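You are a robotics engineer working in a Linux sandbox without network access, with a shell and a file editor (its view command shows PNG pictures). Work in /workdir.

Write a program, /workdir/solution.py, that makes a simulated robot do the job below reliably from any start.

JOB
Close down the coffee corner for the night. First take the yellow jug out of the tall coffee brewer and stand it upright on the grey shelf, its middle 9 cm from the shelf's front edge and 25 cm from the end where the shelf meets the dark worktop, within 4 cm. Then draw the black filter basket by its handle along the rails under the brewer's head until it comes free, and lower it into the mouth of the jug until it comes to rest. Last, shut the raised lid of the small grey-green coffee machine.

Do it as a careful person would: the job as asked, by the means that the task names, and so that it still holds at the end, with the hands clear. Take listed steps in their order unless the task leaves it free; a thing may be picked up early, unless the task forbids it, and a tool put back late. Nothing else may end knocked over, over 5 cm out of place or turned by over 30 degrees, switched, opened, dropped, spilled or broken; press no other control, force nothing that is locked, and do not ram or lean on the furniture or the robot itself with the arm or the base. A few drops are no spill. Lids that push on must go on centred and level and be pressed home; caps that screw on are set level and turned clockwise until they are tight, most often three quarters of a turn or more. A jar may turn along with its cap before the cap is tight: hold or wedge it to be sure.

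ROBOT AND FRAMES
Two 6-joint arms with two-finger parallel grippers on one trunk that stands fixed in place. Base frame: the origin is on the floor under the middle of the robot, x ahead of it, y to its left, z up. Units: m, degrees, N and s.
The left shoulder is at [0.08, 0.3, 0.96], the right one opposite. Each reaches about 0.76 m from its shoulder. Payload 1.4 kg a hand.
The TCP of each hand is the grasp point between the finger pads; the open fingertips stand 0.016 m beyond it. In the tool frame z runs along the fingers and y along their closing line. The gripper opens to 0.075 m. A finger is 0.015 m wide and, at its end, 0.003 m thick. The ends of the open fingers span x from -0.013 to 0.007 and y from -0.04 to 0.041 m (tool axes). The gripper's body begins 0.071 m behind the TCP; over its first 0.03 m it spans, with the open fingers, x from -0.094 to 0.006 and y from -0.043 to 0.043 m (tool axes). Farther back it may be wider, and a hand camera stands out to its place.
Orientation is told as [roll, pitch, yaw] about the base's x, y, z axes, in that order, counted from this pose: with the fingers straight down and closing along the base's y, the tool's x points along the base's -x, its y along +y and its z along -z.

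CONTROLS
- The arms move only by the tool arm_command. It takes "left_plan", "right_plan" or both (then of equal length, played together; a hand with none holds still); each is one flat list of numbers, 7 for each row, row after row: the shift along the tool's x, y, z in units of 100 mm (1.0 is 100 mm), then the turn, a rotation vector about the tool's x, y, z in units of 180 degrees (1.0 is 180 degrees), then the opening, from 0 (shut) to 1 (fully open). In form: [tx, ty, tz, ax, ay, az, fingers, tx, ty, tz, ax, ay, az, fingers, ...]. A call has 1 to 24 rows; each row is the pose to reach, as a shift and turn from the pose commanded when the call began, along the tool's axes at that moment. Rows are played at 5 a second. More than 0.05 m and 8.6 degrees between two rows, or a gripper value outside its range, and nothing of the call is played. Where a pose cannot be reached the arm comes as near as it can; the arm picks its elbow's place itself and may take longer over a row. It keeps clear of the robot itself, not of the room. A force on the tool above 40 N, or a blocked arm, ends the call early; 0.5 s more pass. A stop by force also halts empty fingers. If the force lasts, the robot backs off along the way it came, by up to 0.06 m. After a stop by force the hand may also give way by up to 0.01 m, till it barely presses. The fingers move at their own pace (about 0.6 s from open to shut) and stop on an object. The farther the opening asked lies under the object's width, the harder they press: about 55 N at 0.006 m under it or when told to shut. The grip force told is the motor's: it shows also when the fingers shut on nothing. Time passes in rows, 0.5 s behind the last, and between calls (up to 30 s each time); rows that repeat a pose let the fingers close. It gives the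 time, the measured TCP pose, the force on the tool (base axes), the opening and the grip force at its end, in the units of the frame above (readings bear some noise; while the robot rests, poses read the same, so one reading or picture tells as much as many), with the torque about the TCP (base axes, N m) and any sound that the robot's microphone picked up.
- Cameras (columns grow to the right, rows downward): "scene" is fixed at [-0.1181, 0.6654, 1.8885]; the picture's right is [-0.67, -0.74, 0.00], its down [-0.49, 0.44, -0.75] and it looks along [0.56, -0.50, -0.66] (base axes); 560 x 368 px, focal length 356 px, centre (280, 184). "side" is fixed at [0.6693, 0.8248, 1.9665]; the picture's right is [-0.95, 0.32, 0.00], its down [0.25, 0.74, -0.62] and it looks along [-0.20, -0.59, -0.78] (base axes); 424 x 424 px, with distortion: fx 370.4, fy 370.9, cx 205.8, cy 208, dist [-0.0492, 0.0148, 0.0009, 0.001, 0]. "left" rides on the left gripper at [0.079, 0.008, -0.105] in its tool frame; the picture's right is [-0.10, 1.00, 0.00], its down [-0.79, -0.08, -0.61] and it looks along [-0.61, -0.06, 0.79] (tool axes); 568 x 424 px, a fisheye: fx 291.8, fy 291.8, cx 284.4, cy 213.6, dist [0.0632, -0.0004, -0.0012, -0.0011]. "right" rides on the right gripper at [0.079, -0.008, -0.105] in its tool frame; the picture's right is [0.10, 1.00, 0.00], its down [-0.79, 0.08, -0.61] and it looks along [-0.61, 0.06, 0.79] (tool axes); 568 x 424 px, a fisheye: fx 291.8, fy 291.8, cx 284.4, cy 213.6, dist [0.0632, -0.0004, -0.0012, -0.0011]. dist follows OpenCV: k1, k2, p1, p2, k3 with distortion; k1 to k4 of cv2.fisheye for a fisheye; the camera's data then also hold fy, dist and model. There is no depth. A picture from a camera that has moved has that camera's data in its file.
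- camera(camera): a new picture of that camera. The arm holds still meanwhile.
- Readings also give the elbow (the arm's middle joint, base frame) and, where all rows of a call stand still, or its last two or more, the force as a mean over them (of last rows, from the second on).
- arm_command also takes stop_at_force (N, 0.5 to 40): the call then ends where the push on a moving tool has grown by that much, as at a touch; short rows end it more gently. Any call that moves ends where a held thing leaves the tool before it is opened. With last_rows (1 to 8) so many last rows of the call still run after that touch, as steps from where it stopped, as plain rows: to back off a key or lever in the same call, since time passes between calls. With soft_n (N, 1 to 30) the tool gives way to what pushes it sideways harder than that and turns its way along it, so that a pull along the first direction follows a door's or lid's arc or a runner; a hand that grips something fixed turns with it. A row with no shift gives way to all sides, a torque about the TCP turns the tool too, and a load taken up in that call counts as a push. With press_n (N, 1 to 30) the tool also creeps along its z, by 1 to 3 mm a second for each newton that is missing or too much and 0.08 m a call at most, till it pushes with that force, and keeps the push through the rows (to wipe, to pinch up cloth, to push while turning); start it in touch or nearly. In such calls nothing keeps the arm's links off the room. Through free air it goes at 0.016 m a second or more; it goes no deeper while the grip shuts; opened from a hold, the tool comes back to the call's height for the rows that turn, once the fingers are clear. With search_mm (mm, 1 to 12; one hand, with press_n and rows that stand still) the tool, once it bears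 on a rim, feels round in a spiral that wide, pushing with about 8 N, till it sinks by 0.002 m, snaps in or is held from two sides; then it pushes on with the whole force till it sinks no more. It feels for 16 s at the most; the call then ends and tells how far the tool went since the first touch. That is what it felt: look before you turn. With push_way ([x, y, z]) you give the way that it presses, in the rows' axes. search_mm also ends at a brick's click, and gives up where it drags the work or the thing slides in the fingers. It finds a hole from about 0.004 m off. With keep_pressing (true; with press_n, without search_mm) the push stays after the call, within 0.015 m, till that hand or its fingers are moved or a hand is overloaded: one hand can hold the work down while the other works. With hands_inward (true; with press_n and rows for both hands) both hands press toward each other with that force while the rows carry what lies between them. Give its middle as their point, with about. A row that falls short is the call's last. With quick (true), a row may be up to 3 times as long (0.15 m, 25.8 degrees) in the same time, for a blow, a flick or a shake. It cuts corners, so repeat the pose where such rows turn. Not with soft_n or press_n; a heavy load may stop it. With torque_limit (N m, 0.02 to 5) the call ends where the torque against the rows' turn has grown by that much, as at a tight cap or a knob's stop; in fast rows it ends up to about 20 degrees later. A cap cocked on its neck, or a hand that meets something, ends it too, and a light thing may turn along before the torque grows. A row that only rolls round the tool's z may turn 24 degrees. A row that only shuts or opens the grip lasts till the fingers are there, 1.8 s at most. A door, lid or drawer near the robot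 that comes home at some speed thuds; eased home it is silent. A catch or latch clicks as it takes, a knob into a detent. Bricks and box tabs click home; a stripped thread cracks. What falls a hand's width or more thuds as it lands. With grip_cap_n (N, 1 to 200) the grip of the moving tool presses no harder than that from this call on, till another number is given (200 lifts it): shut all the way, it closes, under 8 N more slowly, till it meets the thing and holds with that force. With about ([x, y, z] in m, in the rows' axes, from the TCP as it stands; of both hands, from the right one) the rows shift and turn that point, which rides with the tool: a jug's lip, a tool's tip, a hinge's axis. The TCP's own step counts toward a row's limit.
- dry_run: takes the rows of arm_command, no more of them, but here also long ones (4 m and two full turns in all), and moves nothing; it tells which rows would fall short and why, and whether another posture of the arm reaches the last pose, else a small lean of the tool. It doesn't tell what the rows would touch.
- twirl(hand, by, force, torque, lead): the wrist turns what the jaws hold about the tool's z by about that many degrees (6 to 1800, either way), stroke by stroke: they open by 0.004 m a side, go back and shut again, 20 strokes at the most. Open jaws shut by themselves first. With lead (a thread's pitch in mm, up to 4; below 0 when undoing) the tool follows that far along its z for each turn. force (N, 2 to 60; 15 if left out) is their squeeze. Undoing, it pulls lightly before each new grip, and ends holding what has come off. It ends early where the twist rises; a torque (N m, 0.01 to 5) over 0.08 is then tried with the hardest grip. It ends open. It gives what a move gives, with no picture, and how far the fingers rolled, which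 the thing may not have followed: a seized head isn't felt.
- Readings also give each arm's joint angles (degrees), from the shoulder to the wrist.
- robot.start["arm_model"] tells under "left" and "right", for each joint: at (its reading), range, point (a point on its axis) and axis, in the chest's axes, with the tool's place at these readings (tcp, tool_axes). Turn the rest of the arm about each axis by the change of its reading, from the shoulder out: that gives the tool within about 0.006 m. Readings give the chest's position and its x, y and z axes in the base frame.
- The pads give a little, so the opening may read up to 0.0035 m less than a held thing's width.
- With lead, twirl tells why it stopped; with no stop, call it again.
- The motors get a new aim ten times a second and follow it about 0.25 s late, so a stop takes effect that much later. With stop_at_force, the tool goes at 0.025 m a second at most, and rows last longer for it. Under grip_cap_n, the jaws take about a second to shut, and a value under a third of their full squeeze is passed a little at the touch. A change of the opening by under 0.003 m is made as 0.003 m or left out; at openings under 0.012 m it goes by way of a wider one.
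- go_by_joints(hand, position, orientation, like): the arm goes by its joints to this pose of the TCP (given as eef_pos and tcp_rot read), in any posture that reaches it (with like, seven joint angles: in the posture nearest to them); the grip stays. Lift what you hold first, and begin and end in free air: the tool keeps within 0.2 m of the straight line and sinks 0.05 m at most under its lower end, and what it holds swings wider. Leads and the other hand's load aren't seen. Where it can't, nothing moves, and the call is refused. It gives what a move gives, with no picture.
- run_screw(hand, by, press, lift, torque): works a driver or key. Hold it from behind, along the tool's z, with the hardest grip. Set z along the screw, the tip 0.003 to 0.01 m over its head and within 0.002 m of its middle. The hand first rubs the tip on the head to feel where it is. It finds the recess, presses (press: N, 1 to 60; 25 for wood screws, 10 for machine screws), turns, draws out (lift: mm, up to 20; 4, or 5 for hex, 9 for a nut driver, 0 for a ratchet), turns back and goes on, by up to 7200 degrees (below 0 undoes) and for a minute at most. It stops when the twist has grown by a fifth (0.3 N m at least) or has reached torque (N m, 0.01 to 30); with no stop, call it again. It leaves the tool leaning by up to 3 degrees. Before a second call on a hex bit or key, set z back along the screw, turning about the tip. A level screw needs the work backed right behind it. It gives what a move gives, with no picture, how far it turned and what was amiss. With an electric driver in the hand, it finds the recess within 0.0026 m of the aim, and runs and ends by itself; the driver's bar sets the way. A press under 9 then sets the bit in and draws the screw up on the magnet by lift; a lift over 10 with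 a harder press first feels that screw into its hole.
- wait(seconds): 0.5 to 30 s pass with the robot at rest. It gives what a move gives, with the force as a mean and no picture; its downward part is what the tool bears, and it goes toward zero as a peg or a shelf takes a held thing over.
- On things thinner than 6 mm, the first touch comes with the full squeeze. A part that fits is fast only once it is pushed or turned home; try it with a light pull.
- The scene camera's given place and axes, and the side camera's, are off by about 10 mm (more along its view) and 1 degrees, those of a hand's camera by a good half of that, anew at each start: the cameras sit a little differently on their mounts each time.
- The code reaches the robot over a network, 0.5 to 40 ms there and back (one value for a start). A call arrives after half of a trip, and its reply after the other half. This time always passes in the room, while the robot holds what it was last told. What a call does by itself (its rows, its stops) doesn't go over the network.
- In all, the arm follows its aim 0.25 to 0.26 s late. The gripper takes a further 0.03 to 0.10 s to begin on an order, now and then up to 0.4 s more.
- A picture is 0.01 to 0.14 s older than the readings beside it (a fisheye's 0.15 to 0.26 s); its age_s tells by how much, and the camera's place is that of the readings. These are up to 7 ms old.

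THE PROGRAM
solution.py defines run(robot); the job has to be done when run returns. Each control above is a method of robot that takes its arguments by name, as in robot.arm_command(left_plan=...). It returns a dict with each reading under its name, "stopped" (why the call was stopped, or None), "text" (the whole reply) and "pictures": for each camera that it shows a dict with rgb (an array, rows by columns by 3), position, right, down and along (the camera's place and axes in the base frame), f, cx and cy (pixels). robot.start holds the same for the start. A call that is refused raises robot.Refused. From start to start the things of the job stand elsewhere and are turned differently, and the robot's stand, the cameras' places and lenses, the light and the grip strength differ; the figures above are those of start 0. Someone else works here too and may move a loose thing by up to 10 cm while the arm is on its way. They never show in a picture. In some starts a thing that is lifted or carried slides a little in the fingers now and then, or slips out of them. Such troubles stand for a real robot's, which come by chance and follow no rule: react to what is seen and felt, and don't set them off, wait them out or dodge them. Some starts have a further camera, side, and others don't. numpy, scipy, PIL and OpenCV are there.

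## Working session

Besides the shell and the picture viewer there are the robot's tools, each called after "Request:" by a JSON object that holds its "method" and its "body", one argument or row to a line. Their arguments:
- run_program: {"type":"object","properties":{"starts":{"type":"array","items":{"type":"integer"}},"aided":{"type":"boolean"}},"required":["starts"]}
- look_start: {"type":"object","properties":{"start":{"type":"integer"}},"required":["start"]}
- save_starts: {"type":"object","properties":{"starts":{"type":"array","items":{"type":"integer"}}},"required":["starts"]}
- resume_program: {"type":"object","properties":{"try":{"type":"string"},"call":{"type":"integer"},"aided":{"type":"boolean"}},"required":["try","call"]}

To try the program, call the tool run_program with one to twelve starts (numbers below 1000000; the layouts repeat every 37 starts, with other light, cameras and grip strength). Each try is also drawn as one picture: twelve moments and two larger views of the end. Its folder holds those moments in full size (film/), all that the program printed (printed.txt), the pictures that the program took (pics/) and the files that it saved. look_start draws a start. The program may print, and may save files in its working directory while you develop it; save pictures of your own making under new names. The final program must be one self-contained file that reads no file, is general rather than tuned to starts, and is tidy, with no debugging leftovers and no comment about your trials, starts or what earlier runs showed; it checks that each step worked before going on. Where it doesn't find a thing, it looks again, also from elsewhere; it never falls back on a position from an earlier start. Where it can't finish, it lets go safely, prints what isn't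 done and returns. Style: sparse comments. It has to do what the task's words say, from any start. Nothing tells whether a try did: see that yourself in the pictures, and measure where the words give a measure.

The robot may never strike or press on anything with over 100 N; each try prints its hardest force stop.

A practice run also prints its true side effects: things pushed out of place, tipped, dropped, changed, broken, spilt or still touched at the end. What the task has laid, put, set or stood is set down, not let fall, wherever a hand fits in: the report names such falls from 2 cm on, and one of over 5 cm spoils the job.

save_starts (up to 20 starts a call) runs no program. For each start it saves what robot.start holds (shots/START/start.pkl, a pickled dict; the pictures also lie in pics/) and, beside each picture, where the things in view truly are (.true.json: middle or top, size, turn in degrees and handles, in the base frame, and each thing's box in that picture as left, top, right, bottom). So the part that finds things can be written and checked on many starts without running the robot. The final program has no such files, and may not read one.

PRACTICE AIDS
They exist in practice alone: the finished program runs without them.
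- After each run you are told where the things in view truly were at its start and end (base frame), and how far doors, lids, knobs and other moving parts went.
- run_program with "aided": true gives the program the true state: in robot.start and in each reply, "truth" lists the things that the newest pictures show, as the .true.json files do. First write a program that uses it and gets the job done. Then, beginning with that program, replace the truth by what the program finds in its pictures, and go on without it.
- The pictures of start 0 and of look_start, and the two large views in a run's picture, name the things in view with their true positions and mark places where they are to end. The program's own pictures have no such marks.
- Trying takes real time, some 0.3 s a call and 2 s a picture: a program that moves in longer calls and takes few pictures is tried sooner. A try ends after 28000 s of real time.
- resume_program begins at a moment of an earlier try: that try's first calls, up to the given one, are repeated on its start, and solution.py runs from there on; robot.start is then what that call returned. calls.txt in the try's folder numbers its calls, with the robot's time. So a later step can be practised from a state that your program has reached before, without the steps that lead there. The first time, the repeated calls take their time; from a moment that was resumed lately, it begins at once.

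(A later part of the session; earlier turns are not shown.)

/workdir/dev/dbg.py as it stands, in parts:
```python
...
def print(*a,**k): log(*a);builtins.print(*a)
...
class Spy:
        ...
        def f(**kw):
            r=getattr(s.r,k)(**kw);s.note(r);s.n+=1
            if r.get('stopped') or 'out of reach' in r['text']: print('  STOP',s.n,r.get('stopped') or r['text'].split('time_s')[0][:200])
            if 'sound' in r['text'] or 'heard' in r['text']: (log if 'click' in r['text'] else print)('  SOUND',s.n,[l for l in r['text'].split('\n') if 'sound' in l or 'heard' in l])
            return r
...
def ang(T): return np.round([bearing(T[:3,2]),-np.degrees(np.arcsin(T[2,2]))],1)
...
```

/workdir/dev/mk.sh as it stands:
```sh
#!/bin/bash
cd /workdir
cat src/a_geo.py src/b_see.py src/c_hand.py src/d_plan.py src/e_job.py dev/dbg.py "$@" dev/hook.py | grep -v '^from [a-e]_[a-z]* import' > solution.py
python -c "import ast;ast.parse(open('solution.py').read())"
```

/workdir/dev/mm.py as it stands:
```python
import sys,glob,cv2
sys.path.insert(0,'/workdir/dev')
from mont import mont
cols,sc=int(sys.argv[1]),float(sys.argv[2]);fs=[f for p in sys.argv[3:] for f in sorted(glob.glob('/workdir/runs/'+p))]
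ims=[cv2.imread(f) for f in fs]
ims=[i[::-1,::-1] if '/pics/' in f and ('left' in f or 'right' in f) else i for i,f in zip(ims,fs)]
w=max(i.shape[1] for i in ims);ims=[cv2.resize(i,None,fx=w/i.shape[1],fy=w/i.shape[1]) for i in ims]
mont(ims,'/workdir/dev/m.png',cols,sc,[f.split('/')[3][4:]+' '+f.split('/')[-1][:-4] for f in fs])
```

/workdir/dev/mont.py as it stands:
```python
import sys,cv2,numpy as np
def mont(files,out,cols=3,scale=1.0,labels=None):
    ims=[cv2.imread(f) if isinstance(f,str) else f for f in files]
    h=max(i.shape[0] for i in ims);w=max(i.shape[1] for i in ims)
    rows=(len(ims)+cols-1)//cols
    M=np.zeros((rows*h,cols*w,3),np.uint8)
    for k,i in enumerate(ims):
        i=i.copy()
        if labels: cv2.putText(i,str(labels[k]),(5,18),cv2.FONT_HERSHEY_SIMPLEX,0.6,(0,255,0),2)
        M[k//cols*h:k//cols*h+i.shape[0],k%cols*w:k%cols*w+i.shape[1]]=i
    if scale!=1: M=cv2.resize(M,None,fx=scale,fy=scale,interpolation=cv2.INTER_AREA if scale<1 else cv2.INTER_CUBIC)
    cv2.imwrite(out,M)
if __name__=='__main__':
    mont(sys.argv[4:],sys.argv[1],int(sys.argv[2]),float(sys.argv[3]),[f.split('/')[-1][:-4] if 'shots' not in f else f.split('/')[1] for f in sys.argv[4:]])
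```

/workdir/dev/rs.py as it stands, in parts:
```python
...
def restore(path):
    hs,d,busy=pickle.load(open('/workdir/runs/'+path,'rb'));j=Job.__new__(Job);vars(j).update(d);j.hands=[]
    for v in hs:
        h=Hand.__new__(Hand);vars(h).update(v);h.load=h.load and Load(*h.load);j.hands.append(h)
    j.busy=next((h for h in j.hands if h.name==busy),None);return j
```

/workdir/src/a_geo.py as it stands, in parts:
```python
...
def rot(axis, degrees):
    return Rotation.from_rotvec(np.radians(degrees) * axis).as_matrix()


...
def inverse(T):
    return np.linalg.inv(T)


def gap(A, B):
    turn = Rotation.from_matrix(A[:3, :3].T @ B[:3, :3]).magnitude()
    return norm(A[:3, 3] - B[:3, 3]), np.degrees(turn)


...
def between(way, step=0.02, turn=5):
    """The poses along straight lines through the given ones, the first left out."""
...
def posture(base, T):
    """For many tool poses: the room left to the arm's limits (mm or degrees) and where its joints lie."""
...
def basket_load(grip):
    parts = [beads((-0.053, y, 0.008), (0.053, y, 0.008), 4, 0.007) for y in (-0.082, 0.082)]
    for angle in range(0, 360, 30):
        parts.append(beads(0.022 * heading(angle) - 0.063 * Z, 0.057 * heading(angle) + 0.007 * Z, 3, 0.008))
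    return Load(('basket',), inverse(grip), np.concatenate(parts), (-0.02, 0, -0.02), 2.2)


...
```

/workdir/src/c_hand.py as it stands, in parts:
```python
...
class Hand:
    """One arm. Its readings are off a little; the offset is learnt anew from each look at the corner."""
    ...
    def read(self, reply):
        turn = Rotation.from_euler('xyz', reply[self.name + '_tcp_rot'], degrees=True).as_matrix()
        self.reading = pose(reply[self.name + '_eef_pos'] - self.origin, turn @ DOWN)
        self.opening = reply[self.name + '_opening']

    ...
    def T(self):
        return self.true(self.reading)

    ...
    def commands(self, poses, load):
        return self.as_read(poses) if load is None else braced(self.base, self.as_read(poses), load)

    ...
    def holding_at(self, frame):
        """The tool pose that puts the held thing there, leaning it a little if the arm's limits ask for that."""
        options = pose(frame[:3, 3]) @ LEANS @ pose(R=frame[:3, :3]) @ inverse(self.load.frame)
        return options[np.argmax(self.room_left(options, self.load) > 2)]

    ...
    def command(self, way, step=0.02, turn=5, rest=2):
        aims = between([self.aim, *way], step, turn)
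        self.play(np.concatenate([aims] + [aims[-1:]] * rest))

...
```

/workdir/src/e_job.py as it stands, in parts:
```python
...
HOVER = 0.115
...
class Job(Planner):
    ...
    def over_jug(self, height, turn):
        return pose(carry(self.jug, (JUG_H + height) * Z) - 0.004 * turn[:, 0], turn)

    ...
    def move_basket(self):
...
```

```bash
cd /workdir; ls runs/025_start116/state*; cat > dev/p6.py <<'EOF'
_play=Hand.play
def play(s,aims):
    try: _play(s,aims)
    except Setback:
        print('BLK lag',1000*(s.reading-aims[-1])[:3,3],gap(s.reading,aims[-1])[1],'aim',aims[-1][:3,3],ang(aims[-1]),'room',posture(s.base,aims)[0],s.robot.last['right_joint angles'],s.robot.last['right_force']);raise KeyError
Hand.play=play
def test(robot):
    j=restore('025_start116/'+[f for f in sorted(__import__('os').listdir('/workdir/runs/025_start116')) if f.startswith('state')][-1])
    j.move_basket()
EOF
dev/mk.sh dev/p6.py
```

```text
runs/025_start116/state008.pkl
runs/025_start116/state015.pkl
runs/025_start116/state038.pkl
runs/025_start116/state042.pkl
runs/025_start116/state065.pkl
runs/025_start116/state069.pkl
runs/025_start116/state123.pkl
```

```bash
cd /workdir; python - <<'EOF'
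s=open('dev/p6.py').read();i=s.index("    j=restore");s=s[:i]+"    j=restore('025_start116/state069.pkl');j.move_basket()\n";open('dev/p6.py','w').write(s)
EOF
dev/mk.sh dev/p6.py
```

```text
(no output)
```

Request:
{"method": "resume_program", "body": {
  "try": "025_start116",
  "call": 69,
  "aided": true
}}

```text
start 116: the program ran to its end; ended at 175 s after 30 calls; force stops 0; side effects: none; picture: runs/027_start116/film.png
truly, at the start (base frame, m): yellow coffee jug middle [0.547, -0.206, 1.023], turned 23.0 degrees; coffee shelf top [0.55, 0.2, 0.9], turned -90.0 degrees; mesh filter basket middle [0.524, -0.235, 1.273], turned -90.0 degrees; coffee pad machine lid middle [0.637, -0.018, 1.251], turned to 60.0 degrees (shut 0.0, open 95.0); filter coffee brewer cord middle [0.525, -0.353, 0.922]; filter coffee brewer plug middle [0.51, -0.375, 1.0], turned -180.0 degrees; steel airpot middle [0.684, 0.166, 1.052], turned -152.0 degrees; kitchen roll middle [0.765, 0.3, 1.027], turned -90.0 degrees; coffee pad machine brew button middle [0.516, -0.018, 1.1], slid to -0.0 (shut 0.0, open 0.004); coffee pad machine middle [0.647, -0.018, 1.035], turned -90.0 degrees
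truly, at the end (base frame, m): yellow coffee jug middle [0.534, 0.339, 0.995], turned 103.0 degrees; coffee shelf top [0.55, 0.2, 0.9], turned -90.0 degrees; mesh filter basket middle [0.511, 0.28, 1.059], turned -41.0 degrees; coffee pad machine lid middle [0.637, -0.018, 1.251], turned to 60.0 degrees (shut 0.0, open 95.0); coffee pad machine brew button middle [0.516, -0.018, 1.1], slid to -0.0 (shut 0.0, open 0.004); steel airpot middle [0.684, 0.166, 1.052], turned -152.0 degrees; coffee pad machine middle [0.647, -0.018, 1.035], turned -90.0 degrees; steel airpot lid middle [0.715, 0.163, 1.23], turned to -0.0 degrees (shut 0.0, open 105.0); steel airpot pump button middle [0.715, 0.163, 1.288], slid to -0.0 (shut 0.0, open 0.032); kitchen roll middle [0.765, 0.3, 1.027], turned -90.0 degrees; pad machine water tank middle [0.742, -0.018, 1.038], turned -90.0 degrees
truly, parts that move: coffee pad machine lid turns from 0 (shut) to 95 (open) degrees: 60 at the start, 60 to 60 on the way, 60 at the end; coffee pad machine brew button slides from 0 (shut) to 4 (open) mm: -0 at the start, -0 to -0 on the way, -0 at the end; steel airpot lid turns from 0 (shut) to 105 (open) degrees: -0 at the start, -0 to -0 on the way, -0 at the end; filter coffee brewer brew button slides from 0 (shut) to 4 (open) mm: -0 at the start, -0 to -0 on the way, -0 at the end; filter coffee brewer tank lid turns from 0 (shut) to 100 (open) degrees: -0 at the start, -0 to -0 on the way, -0 at the end; steel airpot pump button slides from 0 (shut) to 32 (open) mm: -0 at the start, -0 to -0 on the way, -0 at the end; coffee drawers top drawer slides from 0 (shut) to 390 (open) mm: 0 at the start, 0 to 0 on the way, 0 at the end
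PLAN right handle az,dip [0. 0.] roll 0.0 G [-0.119  0.    -0.002] -> yaw 50
```

```bash
cd /workdir; tail -22 runs/027_start116/log.txt | cut -c1-200; python dev/mm.py 2 0.55 '025_start116/v090_*.jpg' '027_start116/v090_*.jpg'
```

```text
-- lower_basket t 155.2
86 err [-0.3 -0.1 -8.8] 1.9 right p [ 0.023 -0.352  0.297] az,dip [50.7  2.5] lag [  3.2   4.8 -33.4] F [4.2, 6.5, 2.7] open 0.0215 51.3
-- watch_jug t 156.3
87 err [ 0.4  0.9 -0.5] 0.4 left p [-0.155 -0.15   0.249] az,dip [27.2 49.7] lag [ 0.4  0.9 -0.5] F [-1.8, 0.2, -1.9] open 0.0751 0.1
88 align left 0.67 shift [-4.8  9.3  4.3] turn [ 5.5 -1.3 -1.6]
88   fit jug 0.7 [ 0.1   -0.257 -0.001] yaw -0.0 tilt 0.0 toward -76 | was [ 0.088 -0.253  0.   ] | truth [ 0.101 -0.255  0.   ] yaw 102.0 tilt 0
88   fit jug 0.75 [ 0.102 -0.257 -0.001] yaw 103.0 tilt 0.1 toward -82 | was [ 0.102 -0.257  0.   ] | truth [ 0.101 -0.255  0.   ] yaw 102.0 tilt 0
89 err [-0.9  0.2 -1.2] 0.3 left p [-0.157 -0.151  0.249] az,dip [27.3 50.1] lag [-0.9  0.2 -1.2] F [0.5, 1.5, 4.0] open 0.0751 0.1
90 align right 0.77 shift [ 17.9  -0.3 -26.3] turn [-1.9  5.2 -0.8]
90   fit basket 0.75 [ 0.097 -0.263  0.262] yaw 50.5 tilt 14.3 toward 57 | was [ 0.1   -0.261  0.278] | truth [ 0.092 -0.267  0.273] yaw 51.0 tilt 14
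91 err [  1.4   2.9 -12. ] 2.5 right p [ 0.025 -0.349  0.273] az,dip [50.1 -5.3] lag [  5.2   7.8 -37.4] F [3.7, 4.9, 0.9] open 0.0215 50.7
92 trim right p [ 0.024 -0.351  0.284] az,dip [50.3 -7.8] lag [  5.6   8.6 -38. ] F [4.4, 5.1, -0.1] open 0.0215 50.9
93 err [-1.1  0.7 -3.3] 1.6 right p [ 0.022 -0.351  0.242] az,dip [50.4 -6.2] lag [  1.8   4.5 -28.7] F [2.5, 3.2, 0.2] open 0.0215 50.7
94   fit basket 0.75 [ 0.097 -0.259  0.238] yaw 50.3 tilt 1.6 toward 53 | was [ 0.097 -0.259  0.238] | truth [ 0.096 -0.256  0.239] yaw 51.0 tilt 2
94   fit jug 0.54 [ 0.102 -0.258  0.002] yaw 102.0 tilt 0.2 toward 17 | was [ 0.102 -0.257  0.   ] | truth [ 0.101 -0.255  0.   ] yaw 102.0 tilt 0
95 err [-2.1 -0.2  0.9] 1.3 right p [ 0.022 -0.353  0.231] az,dip [50.4 -6.5] lag [  0.5   3.2 -24.4] F [0.8, 1.6, 0.0] open 0.0215 50.8
-- set_down t 166.4
96 err [-2.7 -1.5 11.5] 0.2 right p [ 0.022 -0.354  0.196] az,dip [50.2 -7.8] lag [ -1.    0.6 -13.5] F [-0.3, 1.6, 1.3] open 0.0215 51.0
97 err [-1.5 -0.8  4.5] 0.1 right p [ 0.023 -0.353  0.189] az,dip [50.  -7.8] lag [-1.5 -0.8  4.5] F [0.7, 0.6, 2.1] open 0.0215 51.3
-- let_go t 171.2
98 grip 0.048 right p [ 0.023 -0.353  0.189] az,dip [50.  -7.8] lag [-1.5 -0.9  4.8] F [-0.5, 0.2, 1.0] open 0.0476 0.1
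99 err [ 2.3  2.2 -9.3] 1.1 right p [-0.01  -0.393  0.172] az,dip [50.2 -6.7] lag [ 2.3  2.2 -9.3] F [3.6, 3.7, -2.0] open 0.0476 0.1
```

View /workdir/dev/m.png

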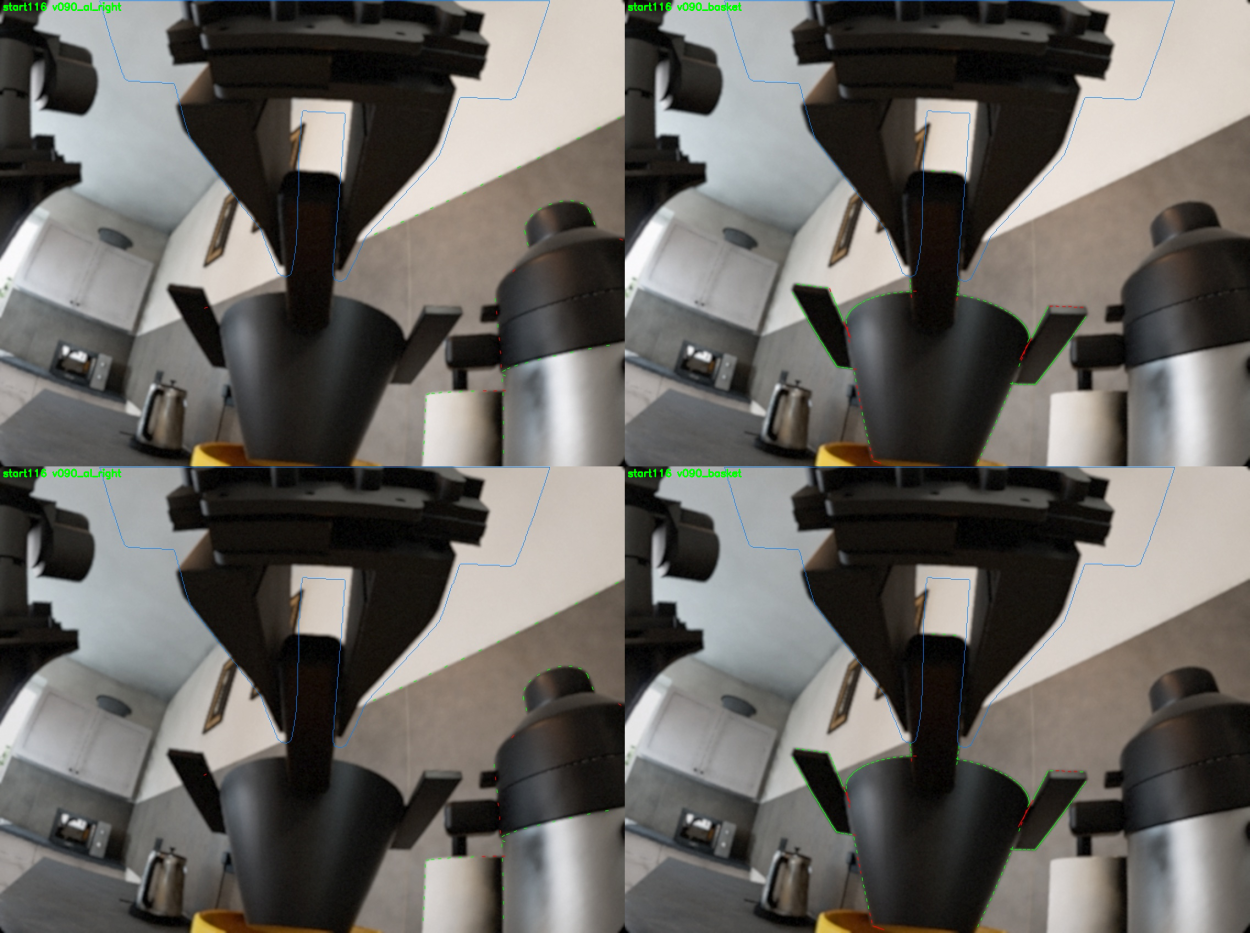

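```bash
cd /workdir; grep -n "align right" runs/025_start116/log.txt | tail -4 | cut -c1-120; cat > dev/p6.py <<'EOF'
def test(robot):
    j=restore('025_start116/state069.pkl');h=j.hands[1];j.busy=h
    P='/workdir/runs/025_start116/'
    L=lambda f:pickle.load(open(P+f,'rb'))
    h.read(robot.start);h.grip=0
    import glob
    a=L(sorted(glob.glob(P+'v07*_al_right.pkl'))[-1][len(P):]);T=a['hand'];h.shift,h.turn=T[:3,3]-a['reading'][:3,3],T[:3,:3]@a['reading'][:3,:3].T
    b=L('v080_basket.pkl');h.load=basket_load(inverse(b['fit'])@b['T']@inverse(h.mount))
    turn=rot(Z,50);j.basket=None
    h.aim=h.commands(h.holding_at(j.over_jug(HOVER,turn))[None],h.load)[0]
    print('lag',1000*(h.reading-h.aim)[:3,3],gap(h.reading,h.aim)[1],'room',posture(h.base,h.aim[None])[0],robot.start['right_joint angles'])
    a=L('v090_al_right.pkl');T=a['hand'];h.shift,h.turn=T[:3,3]-a['reading'][:3,3],T[:3,:3]@a['reading'][:3,:3].T
    h.load=h.load._replace(frame=inverse(h.T)@L('v090_basket.pkl')['fit'])
    goal=h.commands(h.holding_at(j.over_jug(HOVER-.02,turn))[None],h.load)[0]
    print('step',1000*(goal-h.aim)[:3,3],gap(goal,h.aim)[1],'room',posture(h.base,between([h.aim,goal],.016,4))[0])
    try: h.command([goal],.016,4)
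    except Setback: pass
    print('lag',1000*(h.reading-goal)[:3,3],gap(h.reading,goal)[1],robot.last['right_joint angles'],robot.last['right_force'])
EOF
dev/mk.sh dev/p6.py
```

```text
68:42 align right 0.6 shift [ 9.8 -5.6 -9.1] turn [-0.3  1.9 -2.3]
120:72 align right 0.65 shift [ 15.9  -0.2 -20.2] turn [ 1.8  3.8 -0.6]
144:90 align right 0.76 shift [ 17.7   0.1 -26.4] turn [-2.   5.1 -0.7]
157:97 align right 0.68 shift [ 17.8  -0.3 -20.5] turn [0.9 2.7 0.2]
```

Request:
{"method": "resume_program", "body": {
  "try": "025_start116",
  "call": 90
}}

```text
start 116: the program ran to its end; ended at 162 s after 1 calls; force stops 0; side effects: filter basket is still touched; picture: runs/028_start116/film.png
truly, at the start (base frame, m): yellow coffee jug middle [0.547, -0.206, 1.023], turned 23.0 degrees; coffee shelf top [0.55, 0.2, 0.9], turned -90.0 degrees; mesh filter basket middle [0.524, -0.235, 1.273], turned -90.0 degrees; coffee pad machine lid middle [0.637, -0.018, 1.251], turned to 60.0 degrees (shut 0.0, open 95.0); filter coffee brewer cord middle [0.525, -0.353, 0.922]; filter coffee brewer plug middle [0.51, -0.375, 1.0], turned -180.0 degrees; steel airpot middle [0.684, 0.166, 1.052], turned -152.0 degrees; kitchen roll middle [0.765, 0.3, 1.027], turned -90.0 degrees; coffee pad machine brew button middle [0.516, -0.018, 1.1], slid to -0.0 (shut 0.0, open 0.004); coffee pad machine middle [0.647, -0.018, 1.035], turned -90.0 degrees
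truly, at the end (base frame, m): yellow coffee jug middle [0.536, 0.34, 0.995], turned 102.0 degrees; coffee shelf top [0.55, 0.2, 0.9], turned -90.0 degrees; mesh filter basket middle [0.514, 0.284, 1.144], turned -40.0 degrees; coffee pad machine lid middle [0.637, -0.018, 1.251], turned to 60.0 degrees (shut 0.0, open 95.0); coffee pad machine brew button middle [0.516, -0.018, 1.1], slid to -0.0 (shut 0.0, open 0.004); steel airpot lid middle [0.715, 0.163, 1.23], turned to -0.0 degrees (shut 0.0, open 105.0); steel airpot pump button middle [0.715, 0.163, 1.288], slid to -0.0 (shut 0.0, open 0.032); steel airpot middle [0.684, 0.166, 1.052], turned -152.0 degrees; coffee pad machine middle [0.647, -0.018, 1.035], turned -90.0 degrees; kitchen roll middle [0.765, 0.3, 1.027], turned -90.0 degrees; pad machine water tank middle [0.742, -0.018, 1.038], turned -90.0 degrees
truly, parts that move: coffee pad machine lid turns from 0 (shut) to 95 (open) degrees: 60 at the start, 60 to 60 on the way, 60 at the end; coffee pad machine brew button slides from 0 (shut) to 4 (open) mm: -0 at the start, -0 to -0 on the way, -0 at the end; filter coffee brewer brew button slides from 0 (shut) to 4 (open) mm: -0 at the start, -0 to -0 on the way, -0 at the end; filter coffee brewer tank lid turns from 0 (shut) to 100 (open) degrees: -0 at the start, -0 to -0 on the way, -0 at the end; steel airpot lid turns from 0 (shut) to 105 (open) degrees: -0 at the start, -0 to -0 on the way, -0 at the end; steel airpot pump button slides from 0 (shut) to 32 (open) mm: -0 at the start, -0 to -0 on the way, -0 at the end
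lag [  3.196   5.258 -36.324] 5.315834259910307 room [16.604] [54.0, 37.3, 0.0, 43.8, 10.7, 92.9, -4.1]
step [ -1.854   0.009 -15.439] 12.007109090036419 room [28.2   39.004 48.937 57.923]
Traceback (most recent call last):
  File "solution.py", line 1609, in run
    try: (globals().get('test') or _run)(SPY)
         ~~~~~~~~~~~~~~~~~~~~~~~~~~~~~~~^^^^^
  File "solution.py", line 1552, in test
    try: h.command([goal],.016,4)
         ~~~~~~~~~^^^^^^^^^^^^^^^
  File "solution.py", line 1566, in g
    if after: after(s,r,*a,**k)
              ~~~~~^^^^^^^^^^^^
TypeError: _lagtell() takes 3 positional arguments but 5 were given
```

```bash
cd /workdir && ls && ls dev src && cat dev/mk.sh && wc -l src/*.py && cat src/c_hand.py
```

```text
dev
pics
runs
shots
solution.py
src
start0
dev:
b_see_old.py
ba.py
ba0.py
bk.py
bk2.py
bk3.py
bk4.py
bk5.py
cam.py
data.py
dbg.py
ed.py
err1.py
ex1.py
ex2.py
ex3.py
fit1.py
fit2.py
g.log
grip0.py
grip1.py
gripm.py
hook.py
hs.py
hv.py
js.py
jv.pkl
jv.py
kin.py
lay.py
m.png
m2.png
mk.sh
mm.py
mont.py
mot.py
p1.py
p2.py
p3.py
p4.py
p5.py
p6.py
rs.py
scn.py
show.py
src_old
st1.py
st2.py
sv.py
t1.py
t2.py
t3.py
t4.py
t5.py
tab.py
trk.py
v1.pkl
v2.pkl
vw.py
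z.png
z0.png
z1.png
z2.png
z3.png
zoom.py

src:
a_geo.py
b_see.py
c_hand.py
d_plan.py
e_job.py
#!/bin/bash
cd /workdir
cat src/a_geo.py src/b_see.py src/c_hand.py src/d_plan.py src/e_job.py dev/dbg.py "$@" dev/hook.py | grep -v '^from [a-e]_[a-z]* import' > solution.py
python -c "import ast;ast.parse(open('solution.py').read())"
  283 src/a_geo.py
  476 src/b_see.py
  117 src/c_hand.py
  163 src/d_plan.py
  459 src/e_job.py
 1498 total
from b_see import *

LEANS = np.array([pose(R=rot(sign * axis, angle)) for angle in range(15) for axis in (Z, Y, X) for sign in (1, -1)])


class Hand:
    """One arm. Its readings are off a little; the offset is learnt anew from each look at the corner."""

    def __init__(self, robot, name, origin):
        self.robot, self.name, self.origin = robot, name, origin
        self.side = 1 if name == 'left' else -1
        self.base = np.array([0.06, 0.3 * self.side, 0.96]) - origin
        self.shift, self.turn = np.zeros(3), np.eye(3)
        self.read(robot.start)
        self.aim, self.grip, self.load, self.clicked = self.reading, self.opening, None, False
        self.mount = camera_mount(robot.start['pictures'][name], self.side, self.opening)

    def read(self, reply):
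        turn = Rotation.from_euler('xyz', reply[self.name + '_tcp_rot'], degrees=True).as_matrix()
        self.reading = pose(reply[self.name + '_eef_pos'] - self.origin, turn @ DOWN)
        self.opening = reply[self.name + '_opening']

    @property
    def T(self):
        return self.true(self.reading)

    @property
    def held(self):
        return self.T @ self.load.frame

    def near_base(self, azimuth):
        return tool(self.base + 0.26 * heading(azimuth) + 0.19 * Z, azimuth, 50)

    def true(self, reading):
        return pose(reading[:3, 3] + self.shift, self.turn @ reading[:3, :3])

    def as_read(self, T):
        reading = np.array(T)
        reading[..., :3, :3], reading[..., :3, 3] = self.turn.T @ T[..., :3, :3], T[..., :3, 3] - self.shift
        return reading

    def commands(self, poses, load):
        return self.as_read(poses) if load is None else braced(self.base, self.as_read(poses), load)

    def room_left(self, poses, load=None):
        return posture(self.base, self.commands(poses, load))[0]

    def holding_at(self, frame):
        """The tool pose that puts the held thing there, leaning it a little if the arm's limits ask for that."""
        options = pose(frame[:3, 3]) @ LEANS @ pose(R=frame[:3, :3]) @ inverse(self.load.frame)
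        return options[np.argmax(self.room_left(options, self.load) > 2)]

    def balls(self, poses, opening):
        """The fingers, and the rest of the arm, as balls."""
        joints = posture(self.base + self.shift, poses)[1]
        return placed(poses, finger_balls(opening)), np.concatenate([placed(poses, palm_balls(opening)), arm_balls(joints)], 1)

    def play(self, aims):
        for first in range(0, len(aims), 24):
            rows = inverse(self.aim) @ aims[first:first + 24]
            plan = np.c_[10 * rows[:, :3, 3], Rotation.from_matrix(rows[:, :3, :3]).as_rotvec() / np.pi,
                         np.full(len(rows), min(self.grip / FULL_OPENING, 1))]
            try:
                reply = self.robot.arm_command(**{self.name + '_plan': plan.ravel().tolist()})
            except self.robot.Refused as refusal:
                raise Setback(f'the {self.name} arm would not move ({refusal})')
            self.read(reply)
            self.clicked |= 'click' in reply['text']
            self.aim = aims[first:first + 24][-1]
            if reply['stopped']:
                self.aim = self.reading
                raise Setback(f'the {self.name} arm was stopped ({reply["stopped"]})')
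            if 'out of reach' in reply['text']:
                self.aim = self.commands(self.T[None], self.load)[0]
                raise Setback(f'the {self.name} arm is at the end of its reach')

    def command(self, way, step=0.02, turn=5, rest=2):
        aims = between([self.aim, *way], step, turn)
        self.play(np.concatenate([aims] + [aims[-1:]] * rest))

    def move(self, *way, **pace):
        self.command(self.commands(np.array(way), self.load), **pace)

    def settle(self, target, within=0.002):
        """Works off the friction and sag that keep the tool from its target."""
        wanted = self.as_read(target)
        for _ in range(2):
            distance, angle = gap(self.reading, wanted)
            if distance > 0.04 or angle > 9:
                raise Setback(f'the {self.name} hand is held up')
            shift, turn = (wanted - self.reading)[:3, 3], wanted[:3, :3] @ self.reading[:3, :3].T
            aim = pose(self.aim[:3, 3] + shift, turn @ self.aim[:3, :3])
            if (distance < within and angle < 500 * within) or gap(aim, self.reading)[0] > 0.056:
                return
            self.command([aim])

        self.grip = opening
        self.play(np.array([self.aim] * 4))

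    def holds(self, grip):
        return self.grip == 0 and grip.width[0] < self.opening < grip.width[1]

    def look(self):
        view = Camera(self.robot.camera(camera=self.name)['pictures'][self.name], self.mount)
        for part in hand_parts(self.side, self.opening):
            view.blot(part)
        return view.at(self.T @ self.mount)

    def align(self, view, shape, spread=(0.007, 0.03)):
        """Learns the readings' offset from where the corner shows in a picture; gives the match and the corrected view."""
        match, fitted = locate(shape, view, view.grey, np.repeat(spread, 3), self.T[:3, 3])
        if match < 0.4:
            return match, view
        T = fitted.T @ inverse(self.mount)
        self.shift, self.turn = T[:3, 3] - self.reading[:3, 3], T[:3, :3] @ self.reading[:3, :3].T
        return match, fitted
```

```bash
cd /workdir && cat src/e_job.py
```

```text
from d_plan import *

STANDING = [0.007, 0.007, 0.001, 0.004, 0.004, 0.1]
HELD = [0.004, 0.004, 0.006, 0.05, 0.05, 0.05]
DRAWN = BASKET_HOME - 0.15 * X
HOVER = 0.115
FORCES = (12, 20, 28, 34, 40)


def persist(step, tries):
    for left in reversed(range(tries)):
        try:
            return step()
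        except Setback as trouble:
            if not left:
                raise
            print(f'Trying again, as {trouble}.')


class Job(Planner):
    def __init__(self, robot):
        cameras = [Camera(picture) for name, picture in robot.start['pictures'].items() if name in ('scene', 'side')]
        origin = max((find_corner(camera, np.array([0.43, 0.56, SHELF_HEIGHT]), 0.3) for camera in cameras), key=lambda fit: fit[0])[1]
        origin[2] = SHELF_HEIGHT
        super().__init__([Hand(robot, name, origin) for name in ('left', 'right')])
        self.busy, self.doubted, self.lodged, self.seated, self.latched = None, None, None, False, False

    def room(self):
        basket = self.busy.held if self.busy and self.busy.load and self.basket is None else self.basket
        basket_in = basket is not None and norm(basket[:3, 3] - BASKET_HOME) < 0.006
        return corner_shape(self.lid, basket_in).behind(self.jug, None if basket_in else basket)

    def see(self, hand):
        return hand.align(hand.look(), self.room())[1]

    def get_bearings(self):
        for hand in self.hands:
            if hand.T[2, 3] < 0.1:
                back = shifted(hand.T, min(hand.base[0] + 0.22 - hand.T[0, 3], 0) * X)
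                hand.move(back, shifted(back, (-0.015, 0, 0.07)), step=0.025, rest=0)
            for aside in (0, 15, -15):
                hand.move(hand.near_base(bearing((0.15, -0.62, 0) - hand.base) + aside), step=0.03, turn=7)
                match, view = hand.align(hand.look(), self.room(), (0.02, 0.03))
                if match > 0.48:
                    break
            else:
                raise Setback('the coffee corner is not to be seen')
            self.lid = lid_angle(view, self.lid)
            hand.move(self.home(hand), step=0.035, turn=8, rest=0)

    def go(self, hand, goal):
        """Takes an empty hand to a pose in free air, once the other is out of the way."""
        if self.busy and self.busy.load:
            raise Setback(f'the {self.busy.load.names[0]} cannot be put down safely')
        if self.busy not in (None, hand):
            self.park()
        self.busy = hand
        hand.move(*self.route(hand, goal), step=0.03, turn=7)

    def park(self):
        if self.busy:
            self.go(self.busy, self.home(self.busy))
            self.busy = None

    def grasp(self, hand, frame, grip):
        for T in frame @ np.array(grip.way):
            hand.move(T, step=0.012)
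            hand.settle(T)
        hand.set_grip(0)
        if not hand.holds(grip):
            raise Setback(f'the fingers missed the {grip.part}')

    def let_go(self, hand, grip):
        hand.load = None
        hand.set_grip(grip.opening)
        way = between(hand.T @ inverse(grip.way[-1]) @ np.array(grip.way[::-1]), 0.012)
        way = way[np.cumprod(hand.room_left(way) > 1) > 0]
        if len(way):
            hand.move(*way, step=0.016)

    def bear(self, hand, frames, step=0.016, turn=4, within=None):
        """Takes what is held through these poses of its own."""
        if hand.opening < 0.003:
            raise Setback(f'the {hand.load.names[0]} has slipped out')
        way = [hand.holding_at(frame) for frame in frames]
        hand.move(*way, step=step, turn=turn)
        if within:
            hand.settle(way[-1], within)

    def set_down(self, hand, frame):
        """Lowers what is held till the hand no longer sags under it; gives its pose."""
        T, load = hand.holding_at(frame), hand.load
        hand.move(T, step=0.005, rest=0)
        hand.load = None
        try:
            for _ in range(4):
                hand.move(T, step=0.004, turn=1)
                sag = T[2, 3] - hand.T[2, 3]
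                if sag < 0.006:
                    return hand.T @ load.frame
                T = shifted(T, -sag * Z)
        finally:
            hand.load = load
        raise Setback(f'the {load.names[0]} finds no support')

    def note_jug(self, foot, yaw):
        self.jug = pose((*foot[:2], ground(foot)), rot(Z, yaw))
        if self.lodged is not None:
            self.basket = self.jug @ self.lodged

    def vantages(self, place):
        hands = sorted(self.hands, key=lambda hand: norm(hand.base - place))
        for azimuth, distance in ((20, 0.2), (-20, 0.2), (None, None), (-40, 0.24), (40, 0.24)):
            if azimuth is None:
                choices = [(hands[1], hands[1].near_base(bearing(place - hands[1].base)))]
            else:
                spot = place * [1, 1, 0] - distance * heading(azimuth)
                choices = [(hand, tool(spot + (0.1 + 0.004 * dip) * Z, azimuth, dip)) for hand in hands for dip in (42, 35, 28)]
            yield from itertools.islice((choice for choice in choices if self.strain(choice[0], choice[1][None], FULL_OPENING)[0] < 0.4), 1)

    def match_jug(self, view, jug, loop=True):
        basket = None if self.lodged is None else shifted(self.basket, (jug - self.jug)[:3, 3])
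        return fit_jug(view, jug, STANDING, loop, basket=basket)

    def sight_jug(self, view, around):
        """The match, and the place where a picture shows the foot of the standing jug."""
        fits = [self.match_jug(view, pose(spot_jug(view, around, 0.2)), loop=False)]
        if self.jug is not None:
            fits.append(self.match_jug(view, self.jug))
        match, jug = max(fits, key=lambda fit: fit[0])
        return match, jug[:3, 3]

    def weigh_sightings(self, sightings):
        """Notes the jug's pose; gives the number of pictures that agree with it and whether they show its handle."""
        def votes(foot):
            return sum(loop_votes(view, foot, corner_shape(self.lid, False)) for view, _ in sightings)

        foot = cross_bearings(sightings[-2:])
        fits = [(view, *self.match_jug(view, pose(foot, rot(Z, loop_bearing(votes(foot)))))) for view, _ in sightings]
        sightings = [(view, jug[:3, 3]) for view, match, jug in fits if match > 0.48 and norm(jug[:3, 3] - foot) < 0.025]
        if not sightings:
            return 0, False
        foot = cross_bearings(sightings)
        self.note_jug(foot, loop_bearing(votes(foot)))
        return len(sightings), votes(foot).max() > 3

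    def sight_basket(self, view):
        """Whether the picture shows the basket resting in the jug's mouth."""
        match, basket = fit_basket(view, self.basket, [0.004, 0.004, 0.004, 0.05, 0.05, 0.08], jug=self.jug)
        return match > 0.38 and gap(basket, self.basket)[0] < 0.018 and tilt(basket) < 15

    def survey(self):
        """Finds the standing jug from two sides, and from more while its handle or the basket in it stays out of sight."""
        places = [np.array([0.12, BREWER_Y, 0]), JUG_GOAL]
        if self.jug is not None:
            places.sort(key=lambda place: norm(place - self.jug[:3, 3]))
        self.seated = False
        for place in places:
            sightings, agreeing = [], 0
            for hand, T in self.vantages(place):
                hand.grip = FULL_OPENING
                self.go(hand, T)
                view = self.see(hand)
                match, foot = self.sight_jug(view, place)
                if match < 0.3:
                    continue
                sightings.append((view, foot))
                agreeing, shows_handle = self.weigh_sightings(sightings)
                if agreeing and self.lodged is not None:
                    self.seated = self.seated or self.sight_basket(view)
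                if agreeing > 1 and shows_handle and (self.seated or self.lodged is None):
                    break
            if agreeing:
                return
        raise Setback('the jug is not to be found standing')

    def refit_jug(self, view):
        """A last look before the grip. A poor view is passed over once a new survey has found the jug unmoved."""
        match, jug = self.match_jug(view, self.jug)
        distance, angle = gap(jug, self.jug)
        if match > 0.42 and distance < 0.02 and angle < 20:
            self.note_jug(jug[:3, 3], bearing(jug[:3, 0]))
        elif self.doubted is None or gap(self.doubted, self.jug)[0] > 0.006:
            self.doubted = self.jug
            raise Setback('the jug does not seem to be where it was')

    def feel_jug(self, hand, grip):
        """Learns from a picture how the jug sits in the hand."""
        if not hand.holds(grip):
            raise Setback('the jug has slipped out')
        basket = None if self.lodged is None else hand.held @ self.lodged
        match, jug = fit_jug(hand.look(), hand.held, HELD, grip.part == 'loop', inverse(hand.load.frame)[:3, 3], basket)
        if match > 0.42:
            hand.load = hand.load._replace(frame=inverse(hand.T) @ jug)

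    def jug_load(self, grip):
        return jug_load(grip, self.lodged)

    def plan_jug(self):
        """A carry to the goal if a hand can make it; else a turn of the jug that brings its handle to the front."""
        foot, deep = self.jug[:3, 3], list(loop_grips(True))
        corners = [foot + 0.015 * Z, JUG_GOAL + 0.03 * Z, JUG_GOAL + 0.015 * Z]
        if foot[1] < MACHINE_Y:
            corners[1:1] = (-0.04, 0.3 * foot[1] + 0.7 * (BREWER_Y + 0.03), 0.06), (-0.04, -0.5, 0.06)
        _, hand, grip, frames = self.best_carry('jug', self.usable_grips('jug', deep, 0.012, 5), self.jug_load, strung(*corners))
        if hand:
            aim = JUG_GOAL - 0.013 * frames[-1][:3, 0] - frames[-1][:3, 3]
            return hand, grip, frames[:-1] + [shifted(frames[-1], aim * [1, 1, 0])]
        spots = [(0.045, BREWER_Y + 0.005, 0), (0.07, BREWER_Y + 0.005, 0)] if foot[1] < MACHINE_Y else [JUG_GOAL] * 2
        out, rest = np.array(spots) + (foot[2] + 0.007) * Z
        places = np.r_[strung(foot + 0.007 * Z, out, step=0.02), [out] * 9, [rest] * 2]
        choices = self.usable_grips('jug', [*deep, *loop_grips(False), *rim_grips()], 0.004, 20)
        _, hand, grip, frames = self.best_carry('jug', choices, self.jug_load, places, lambda yaw: 0.1 * np.maximum(abs(wrap(yaw - 150)) - 15, 0))
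        if hand:
            return hand, grip, frames
        raise Setback('no hand can get at the jug')

    def stand_jug(self, hand, frame):
        self.note_jug(frame[:3, 3], bearing(frame[:3, 0]))
        self.set_down(hand, self.jug)

    def move_jug(self):
        hand, grip, frames = self.plan_jug()
        hand.grip = grip.opening
        self.go(hand, self.jug @ grip.way[0])
        self.refit_jug(self.see(hand))
        frames.insert(0, shifted(self.jug, (frames[0][2, 3] - self.jug[2, 3]) * Z))
        try:
            self.grasp(hand, self.jug, grip)
            hand.load = self.jug_load(inverse(self.jug) @ hand.T)
            self.feel_jug(hand, grip)
            self.bear(hand, frames[:1], 0.005, 1, within=0.006)
            for leg in filter(None, (frames[1:-3][:5], frames[6:-3], frames[-3:])):
                self.feel_jug(hand, grip)
                self.bear(hand, leg)
            self.feel_jug(hand, grip)
            self.stand_jug(hand, frames[-1])
        except Setback:
            if hand.load and hand.holds(grip):
                reached = nearest(frames, hand.held)
                way = frames[reached::-1] if reached < len(frames) - 6 else frames[reached:]
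                self.bear(hand, way)
                self.stand_jug(hand, way[-1])
            elif hand.load:
                self.note_jug(hand.held[:3, 3], bearing(hand.held[:3, 0]))
            raise
        finally:
            self.let_go(hand, grip)

    def jug_error(self):
        """How far the jug's middle, taken between its axis and its handle, is from the goal."""
        return norm(carry(self.jug, 0.013 * X) - JUG_GOAL)

    def plan_basket(self):
        low, mouth = DRAWN - 0.04 * Z, carry(self.jug, JUG_H * Z)

        def can_draw(hand, grip):
            poses = between([pose(p) @ grip.way[-1] for p in (self.basket[:3, 3], DRAWN, low)], 0.01)
            return np.isfinite(self.strain(hand, poses, 0.02, touching=('basket',))).all()

        choices = [choice for choice in self.usable_grips('basket', basket_grips(), 0.004, 40) if can_draw(*choice[1:])]
        places = strung(low, (-0.04, -0.65, 0.33), (-0.02, -0.45, 0.32), mouth + HOVER * Z)
        descent = strung(mouth + HOVER * Z, mouth + 0.012 * Z)
        _, hand, grip, frames = self.best_carry('basket', choices[:6] + choices[-3:], basket_load, np.r_[places, descent])
        if not hand:
            raise Setback('no hand can carry the basket')
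        return hand, grip, [pose(low)] + frames[:len(places)], frames[-1][:3, :3]

    def find_basket(self, hand, grip):
        """Looks how far the basket sits in its rails, and brings the hand in front of its handle."""
        start = self.basket @ grip.way[0]
        for T in (start, hand.near_base(bearing(BASKET_HOME - hand.base)) @ pose(R=rot(Y, -20)), shifted(start, -0.04 * Z)):
            self.go(hand, T)
            match, basket = fit_basket(self.see(hand), self.basket, [0.02, 0.002, 0.002, 0.01, 0.01, 0.01], free=False)
            if match > 0.4 and basket[0, 3] < BASKET_HOME[0] + 0.015:
                break
        else:
            raise Setback('the basket is not to be seen in its rails')
        self.basket = in_rails(basket)
        if T is not start:
            self.go(hand, self.basket @ grip.way[0])
            self.see(hand)

    def feel_basket(self, hand, grip, view):
        """Learns from a picture how the basket sits in the hand."""
        if not hand.holds(grip):
            raise Setback('the basket has slipped out')
        pinch = inverse(hand.load.frame)
        match, basket = fit_basket(view, hand.held, np.r_[0.005, 0.002, 0.002, 0.03 + 0.08 * abs(pinch[:3, 1])], about=pinch[:3, 3], jug=self.jug)
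        if match > 0.42:
            hand.load = hand.load._replace(frame=inverse(hand.T) @ basket)

    def draw_basket(self, hand, grip):
        self.grasp(hand, self.basket, grip)
        hand.load = basket_load(inverse(self.basket) @ hand.T)
        try:
            self.bear(hand, [pose(DRAWN)], 0.008)
            self.feel_basket(hand, grip, hand.look())
        finally:
            self.basket = in_rails(hand.held)
        self.bear(hand, [pose(DRAWN)], 0.008, within=0.005)
        self.basket = None

    def watch_jug(self, hand):
        """The idle hand looks whether the jug still stands where it did."""
        sightings = []
        for aside in (25, 45):
            hand.move(hand.near_base(bearing(JUG_GOAL - hand.base) + aside * hand.side), step=0.03, turn=7)
            view = self.see(hand)
            match, foot = self.sight_jug(view, self.jug[:3, 3])
            if match > 0.45:
                sightings.append((view, foot))
                if norm(foot - self.jug[:3, 3]) < 0.015:
                    break
        else:
            if sightings:
                self.note_jug(cross_bearings(sightings), bearing(self.jug[:3, 0]))
        hand.move(self.home(hand), step=0.035, turn=8, rest=0)
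        if not sightings:
            raise Setback('the jug is not to be seen on the shelf')

    def over_jug(self, height, turn):
        return pose(carry(self.jug, (JUG_H + height) * Z) - 0.004 * turn[:, 0], turn)

    def lower_basket(self, hand, grip, turn):
        self.bear(hand, [self.over_jug(HOVER, turn)])
        self.watch_jug(self.other(hand))
        self.feel_basket(hand, grip, self.see(hand))
        self.bear(hand, [self.over_jug(HOVER - 0.02, turn)], within=0.006)
        self.bear(hand, [self.over_jug(0.055, turn)], 0.008)
        view = hand.look()
        self.feel_basket(hand, grip, view)
        match, jug = fit_jug(view, self.jug, [0.008, 0.008, 0.004, 0.01, 0.01, 0.001], about=JUG_H * Z, basket=hand.held)
        if match > 0.45:
            self.note_jug(carry(jug, JUG_H * Z), bearing(self.jug[:3, 0]))
        self.bear(hand, [self.over_jug(0.04, turn)], 0.008, within=0.004)
        basket = self.set_down(hand, self.over_jug(-0.006, turn))
        if gap(basket, self.over_jug(0.003, turn))[0] > 0.022:
            raise Setback('the basket does not sink into the jug')

    def enter_rails(self, hand, grip):
        """Feels for the slots with the basket's ears, which must go in and then bear it."""
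        self.feel_basket(hand, grip, self.see(hand))
        entered = pose(DRAWN + 0.04 * X)
        for lift in (0.007, 0.01, 0.004, 0.013, 0.007):
            self.bear(hand, [pose(DRAWN + lift * Z)], 0.008, within=0.003)
            self.bear(hand, [shifted(entered, lift * Z), shifted(entered, -0.02 * Z)], 0.002)
            if gap(hand.held, entered)[0] < 0.009:
                return
            self.bear(hand, [pose(DRAWN - 0.02 * Z)], 0.008)
        raise Setback('the basket does not go back into its rails')

    def return_basket(self, hand, grip, frames):
        """The basket cannot stand by itself, so it goes back the way it came."""
        if self.basket is None:
            back = frames[nearest(frames, hand.held)::-1]
            self.bear(hand, [shifted(hand.held, (back[0][2, 3] - hand.held[2, 3]) * Z), *back])
            self.enter_rails(hand, grip)
        self.bear(hand, [in_rails(hand.held), pose(BASKET_HOME - 0.008 * X)], 0.006)
        self.basket = in_rails(hand.held)

    def release_basket(self, hand, grip, turn):
        if self.basket is None:
            self.basket = self.over_jug(0, turn)
            self.lodged = inverse(self.jug) @ self.basket
        self.let_go(hand, grip)

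    def move_basket(self):
        hand, grip, frames, turn = self.plan_basket()
        hand.grip = grip.opening
        self.find_basket(hand, grip)
        try:
            self.draw_basket(hand, grip)
            self.bear(hand, frames[:1], 0.008)
            persist(lambda: self.bear(hand, frames[nearest(frames, hand.held):]), 2)
            persist(lambda: self.lower_basket(hand, grip, turn), 3)
        except Setback:
            if hand.load and hand.holds(grip):
                self.return_basket(hand, grip, frames)
            self.release_basket(hand, grip, turn)
            raise
        self.release_basket(hand, grip, turn)

    def place_jug_and_basket(self):
        """Looks how things stand and takes the step that is due, till the jug is on its place with the basket in it."""
        for _ in range(7):
            self.survey()
            if self.jug_error() > (0.018 if self.lodged is None else 0.024):
                self.move_jug()
            elif self.lodged is None:
                self.move_basket()
            elif self.seated:
                return
            else:
                raise Setback('the basket is not to be seen in the jug')
        raise Setback('the jug does not get to its place')

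    def lid_way(self, hand, azimuth):
        """Narrow fingers over the lid's tab and down along its arc. They point up a little, more where the reach is short."""
        way = []
        for angle, lift in [(self.lid, 0.014)] + [(angle, -0.003) for angle in np.linspace(self.lid, 0, 9)]:
            edge = carry(lid_pose(angle), TAB_EDGE) + lift * Z
            poses = np.array([tool(edge, azimuth, dip) @ pose((-0.007, 0, 0.02 - angle / 3000)) for dip in range(-6, -36, -1)])
            way.append(poses[np.argmax(hand.room_left(poses) > 7)])
        return np.array([shifted(way[0], -0.08 * heading(azimuth))] + way)

    def press(self, hand, T, force):
        """Winds the soft arm up against what lies under the fingers and eases off again, all in one call."""
        shares = np.r_[np.linspace(0.1, 1, 10), 1, 1, np.linspace(0.9, 0, 10), 0]
        try:
            hand.play(np.concatenate([hand.commands(T[None], Load((), np.eye(4), None, (0, 0, -0.02), -force * share)) for share in shares]))
        except Setback:
            hand.move(T, step=0.01)

    def shut_lid(self):
        options = []
        for hand, azimuth in itertools.product(self.hands, range(-40, 41, 5)):
            way = self.lid_way(hand, azimuth)
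            if self.leeway(hand, way, 0.014, touching=('lid',))[1].min() > 0.022:
                options.append((way[2, 2, 2] + 0.002 * abs(azimuth), hand, azimuth))
        if not options:
            raise Setback('no hand reaches the lid')
        _, hand, azimuth = min(options, key=lambda option: option[0])
        hand.grip = 0.014
        self.go(hand, self.lid_way(hand, azimuth)[0])
        self.lid = lid_angle(self.see(hand), self.lid)
        way, hand.clicked = self.lid_way(hand, azimuth), False
        try:
            hand.move(*way[:2], step=0.012)
            hand.move(*way[2:], step=0.007, turn=2)
            for force in FORCES:
                if not hand.clicked:
                    self.press(hand, way[-1], force)
        finally:
            hand.move(shifted(hand.T, 0.02 * Z), shifted(hand.T, 0.03 * Z - 0.11 * heading(azimuth)), step=0.015)
        self.lid = 0
        self.lid = lid_angle(self.see(hand), 0)
        self.latched = self.lid <= 6 and hand.clicked
        if not self.latched:
            raise Setback('the lid has not latched')

    def undone(self):
        steps = {'standing the jug on its place': self.jug is not None and self.jug_error() < 0.027,
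                 'lowering the basket into the jug': self.seated, 'shutting the lid': self.latched}
        return [step for step, done in steps.items() if not done]


def run(robot):
    job = Job(robot)
    try:
        persist(job.get_bearings, 2)
        persist(job.place_jug_and_basket, 8)
        persist(job.shut_lid, 3)
    except Setback as trouble:
        print(f'Giving up, as {trouble}. Not done: {"; ".join(job.undone())}.')
    try:
        persist(job.park, 2)
    except Setback as trouble:
        print(f'The hands are not drawn back, as {trouble}.')
```

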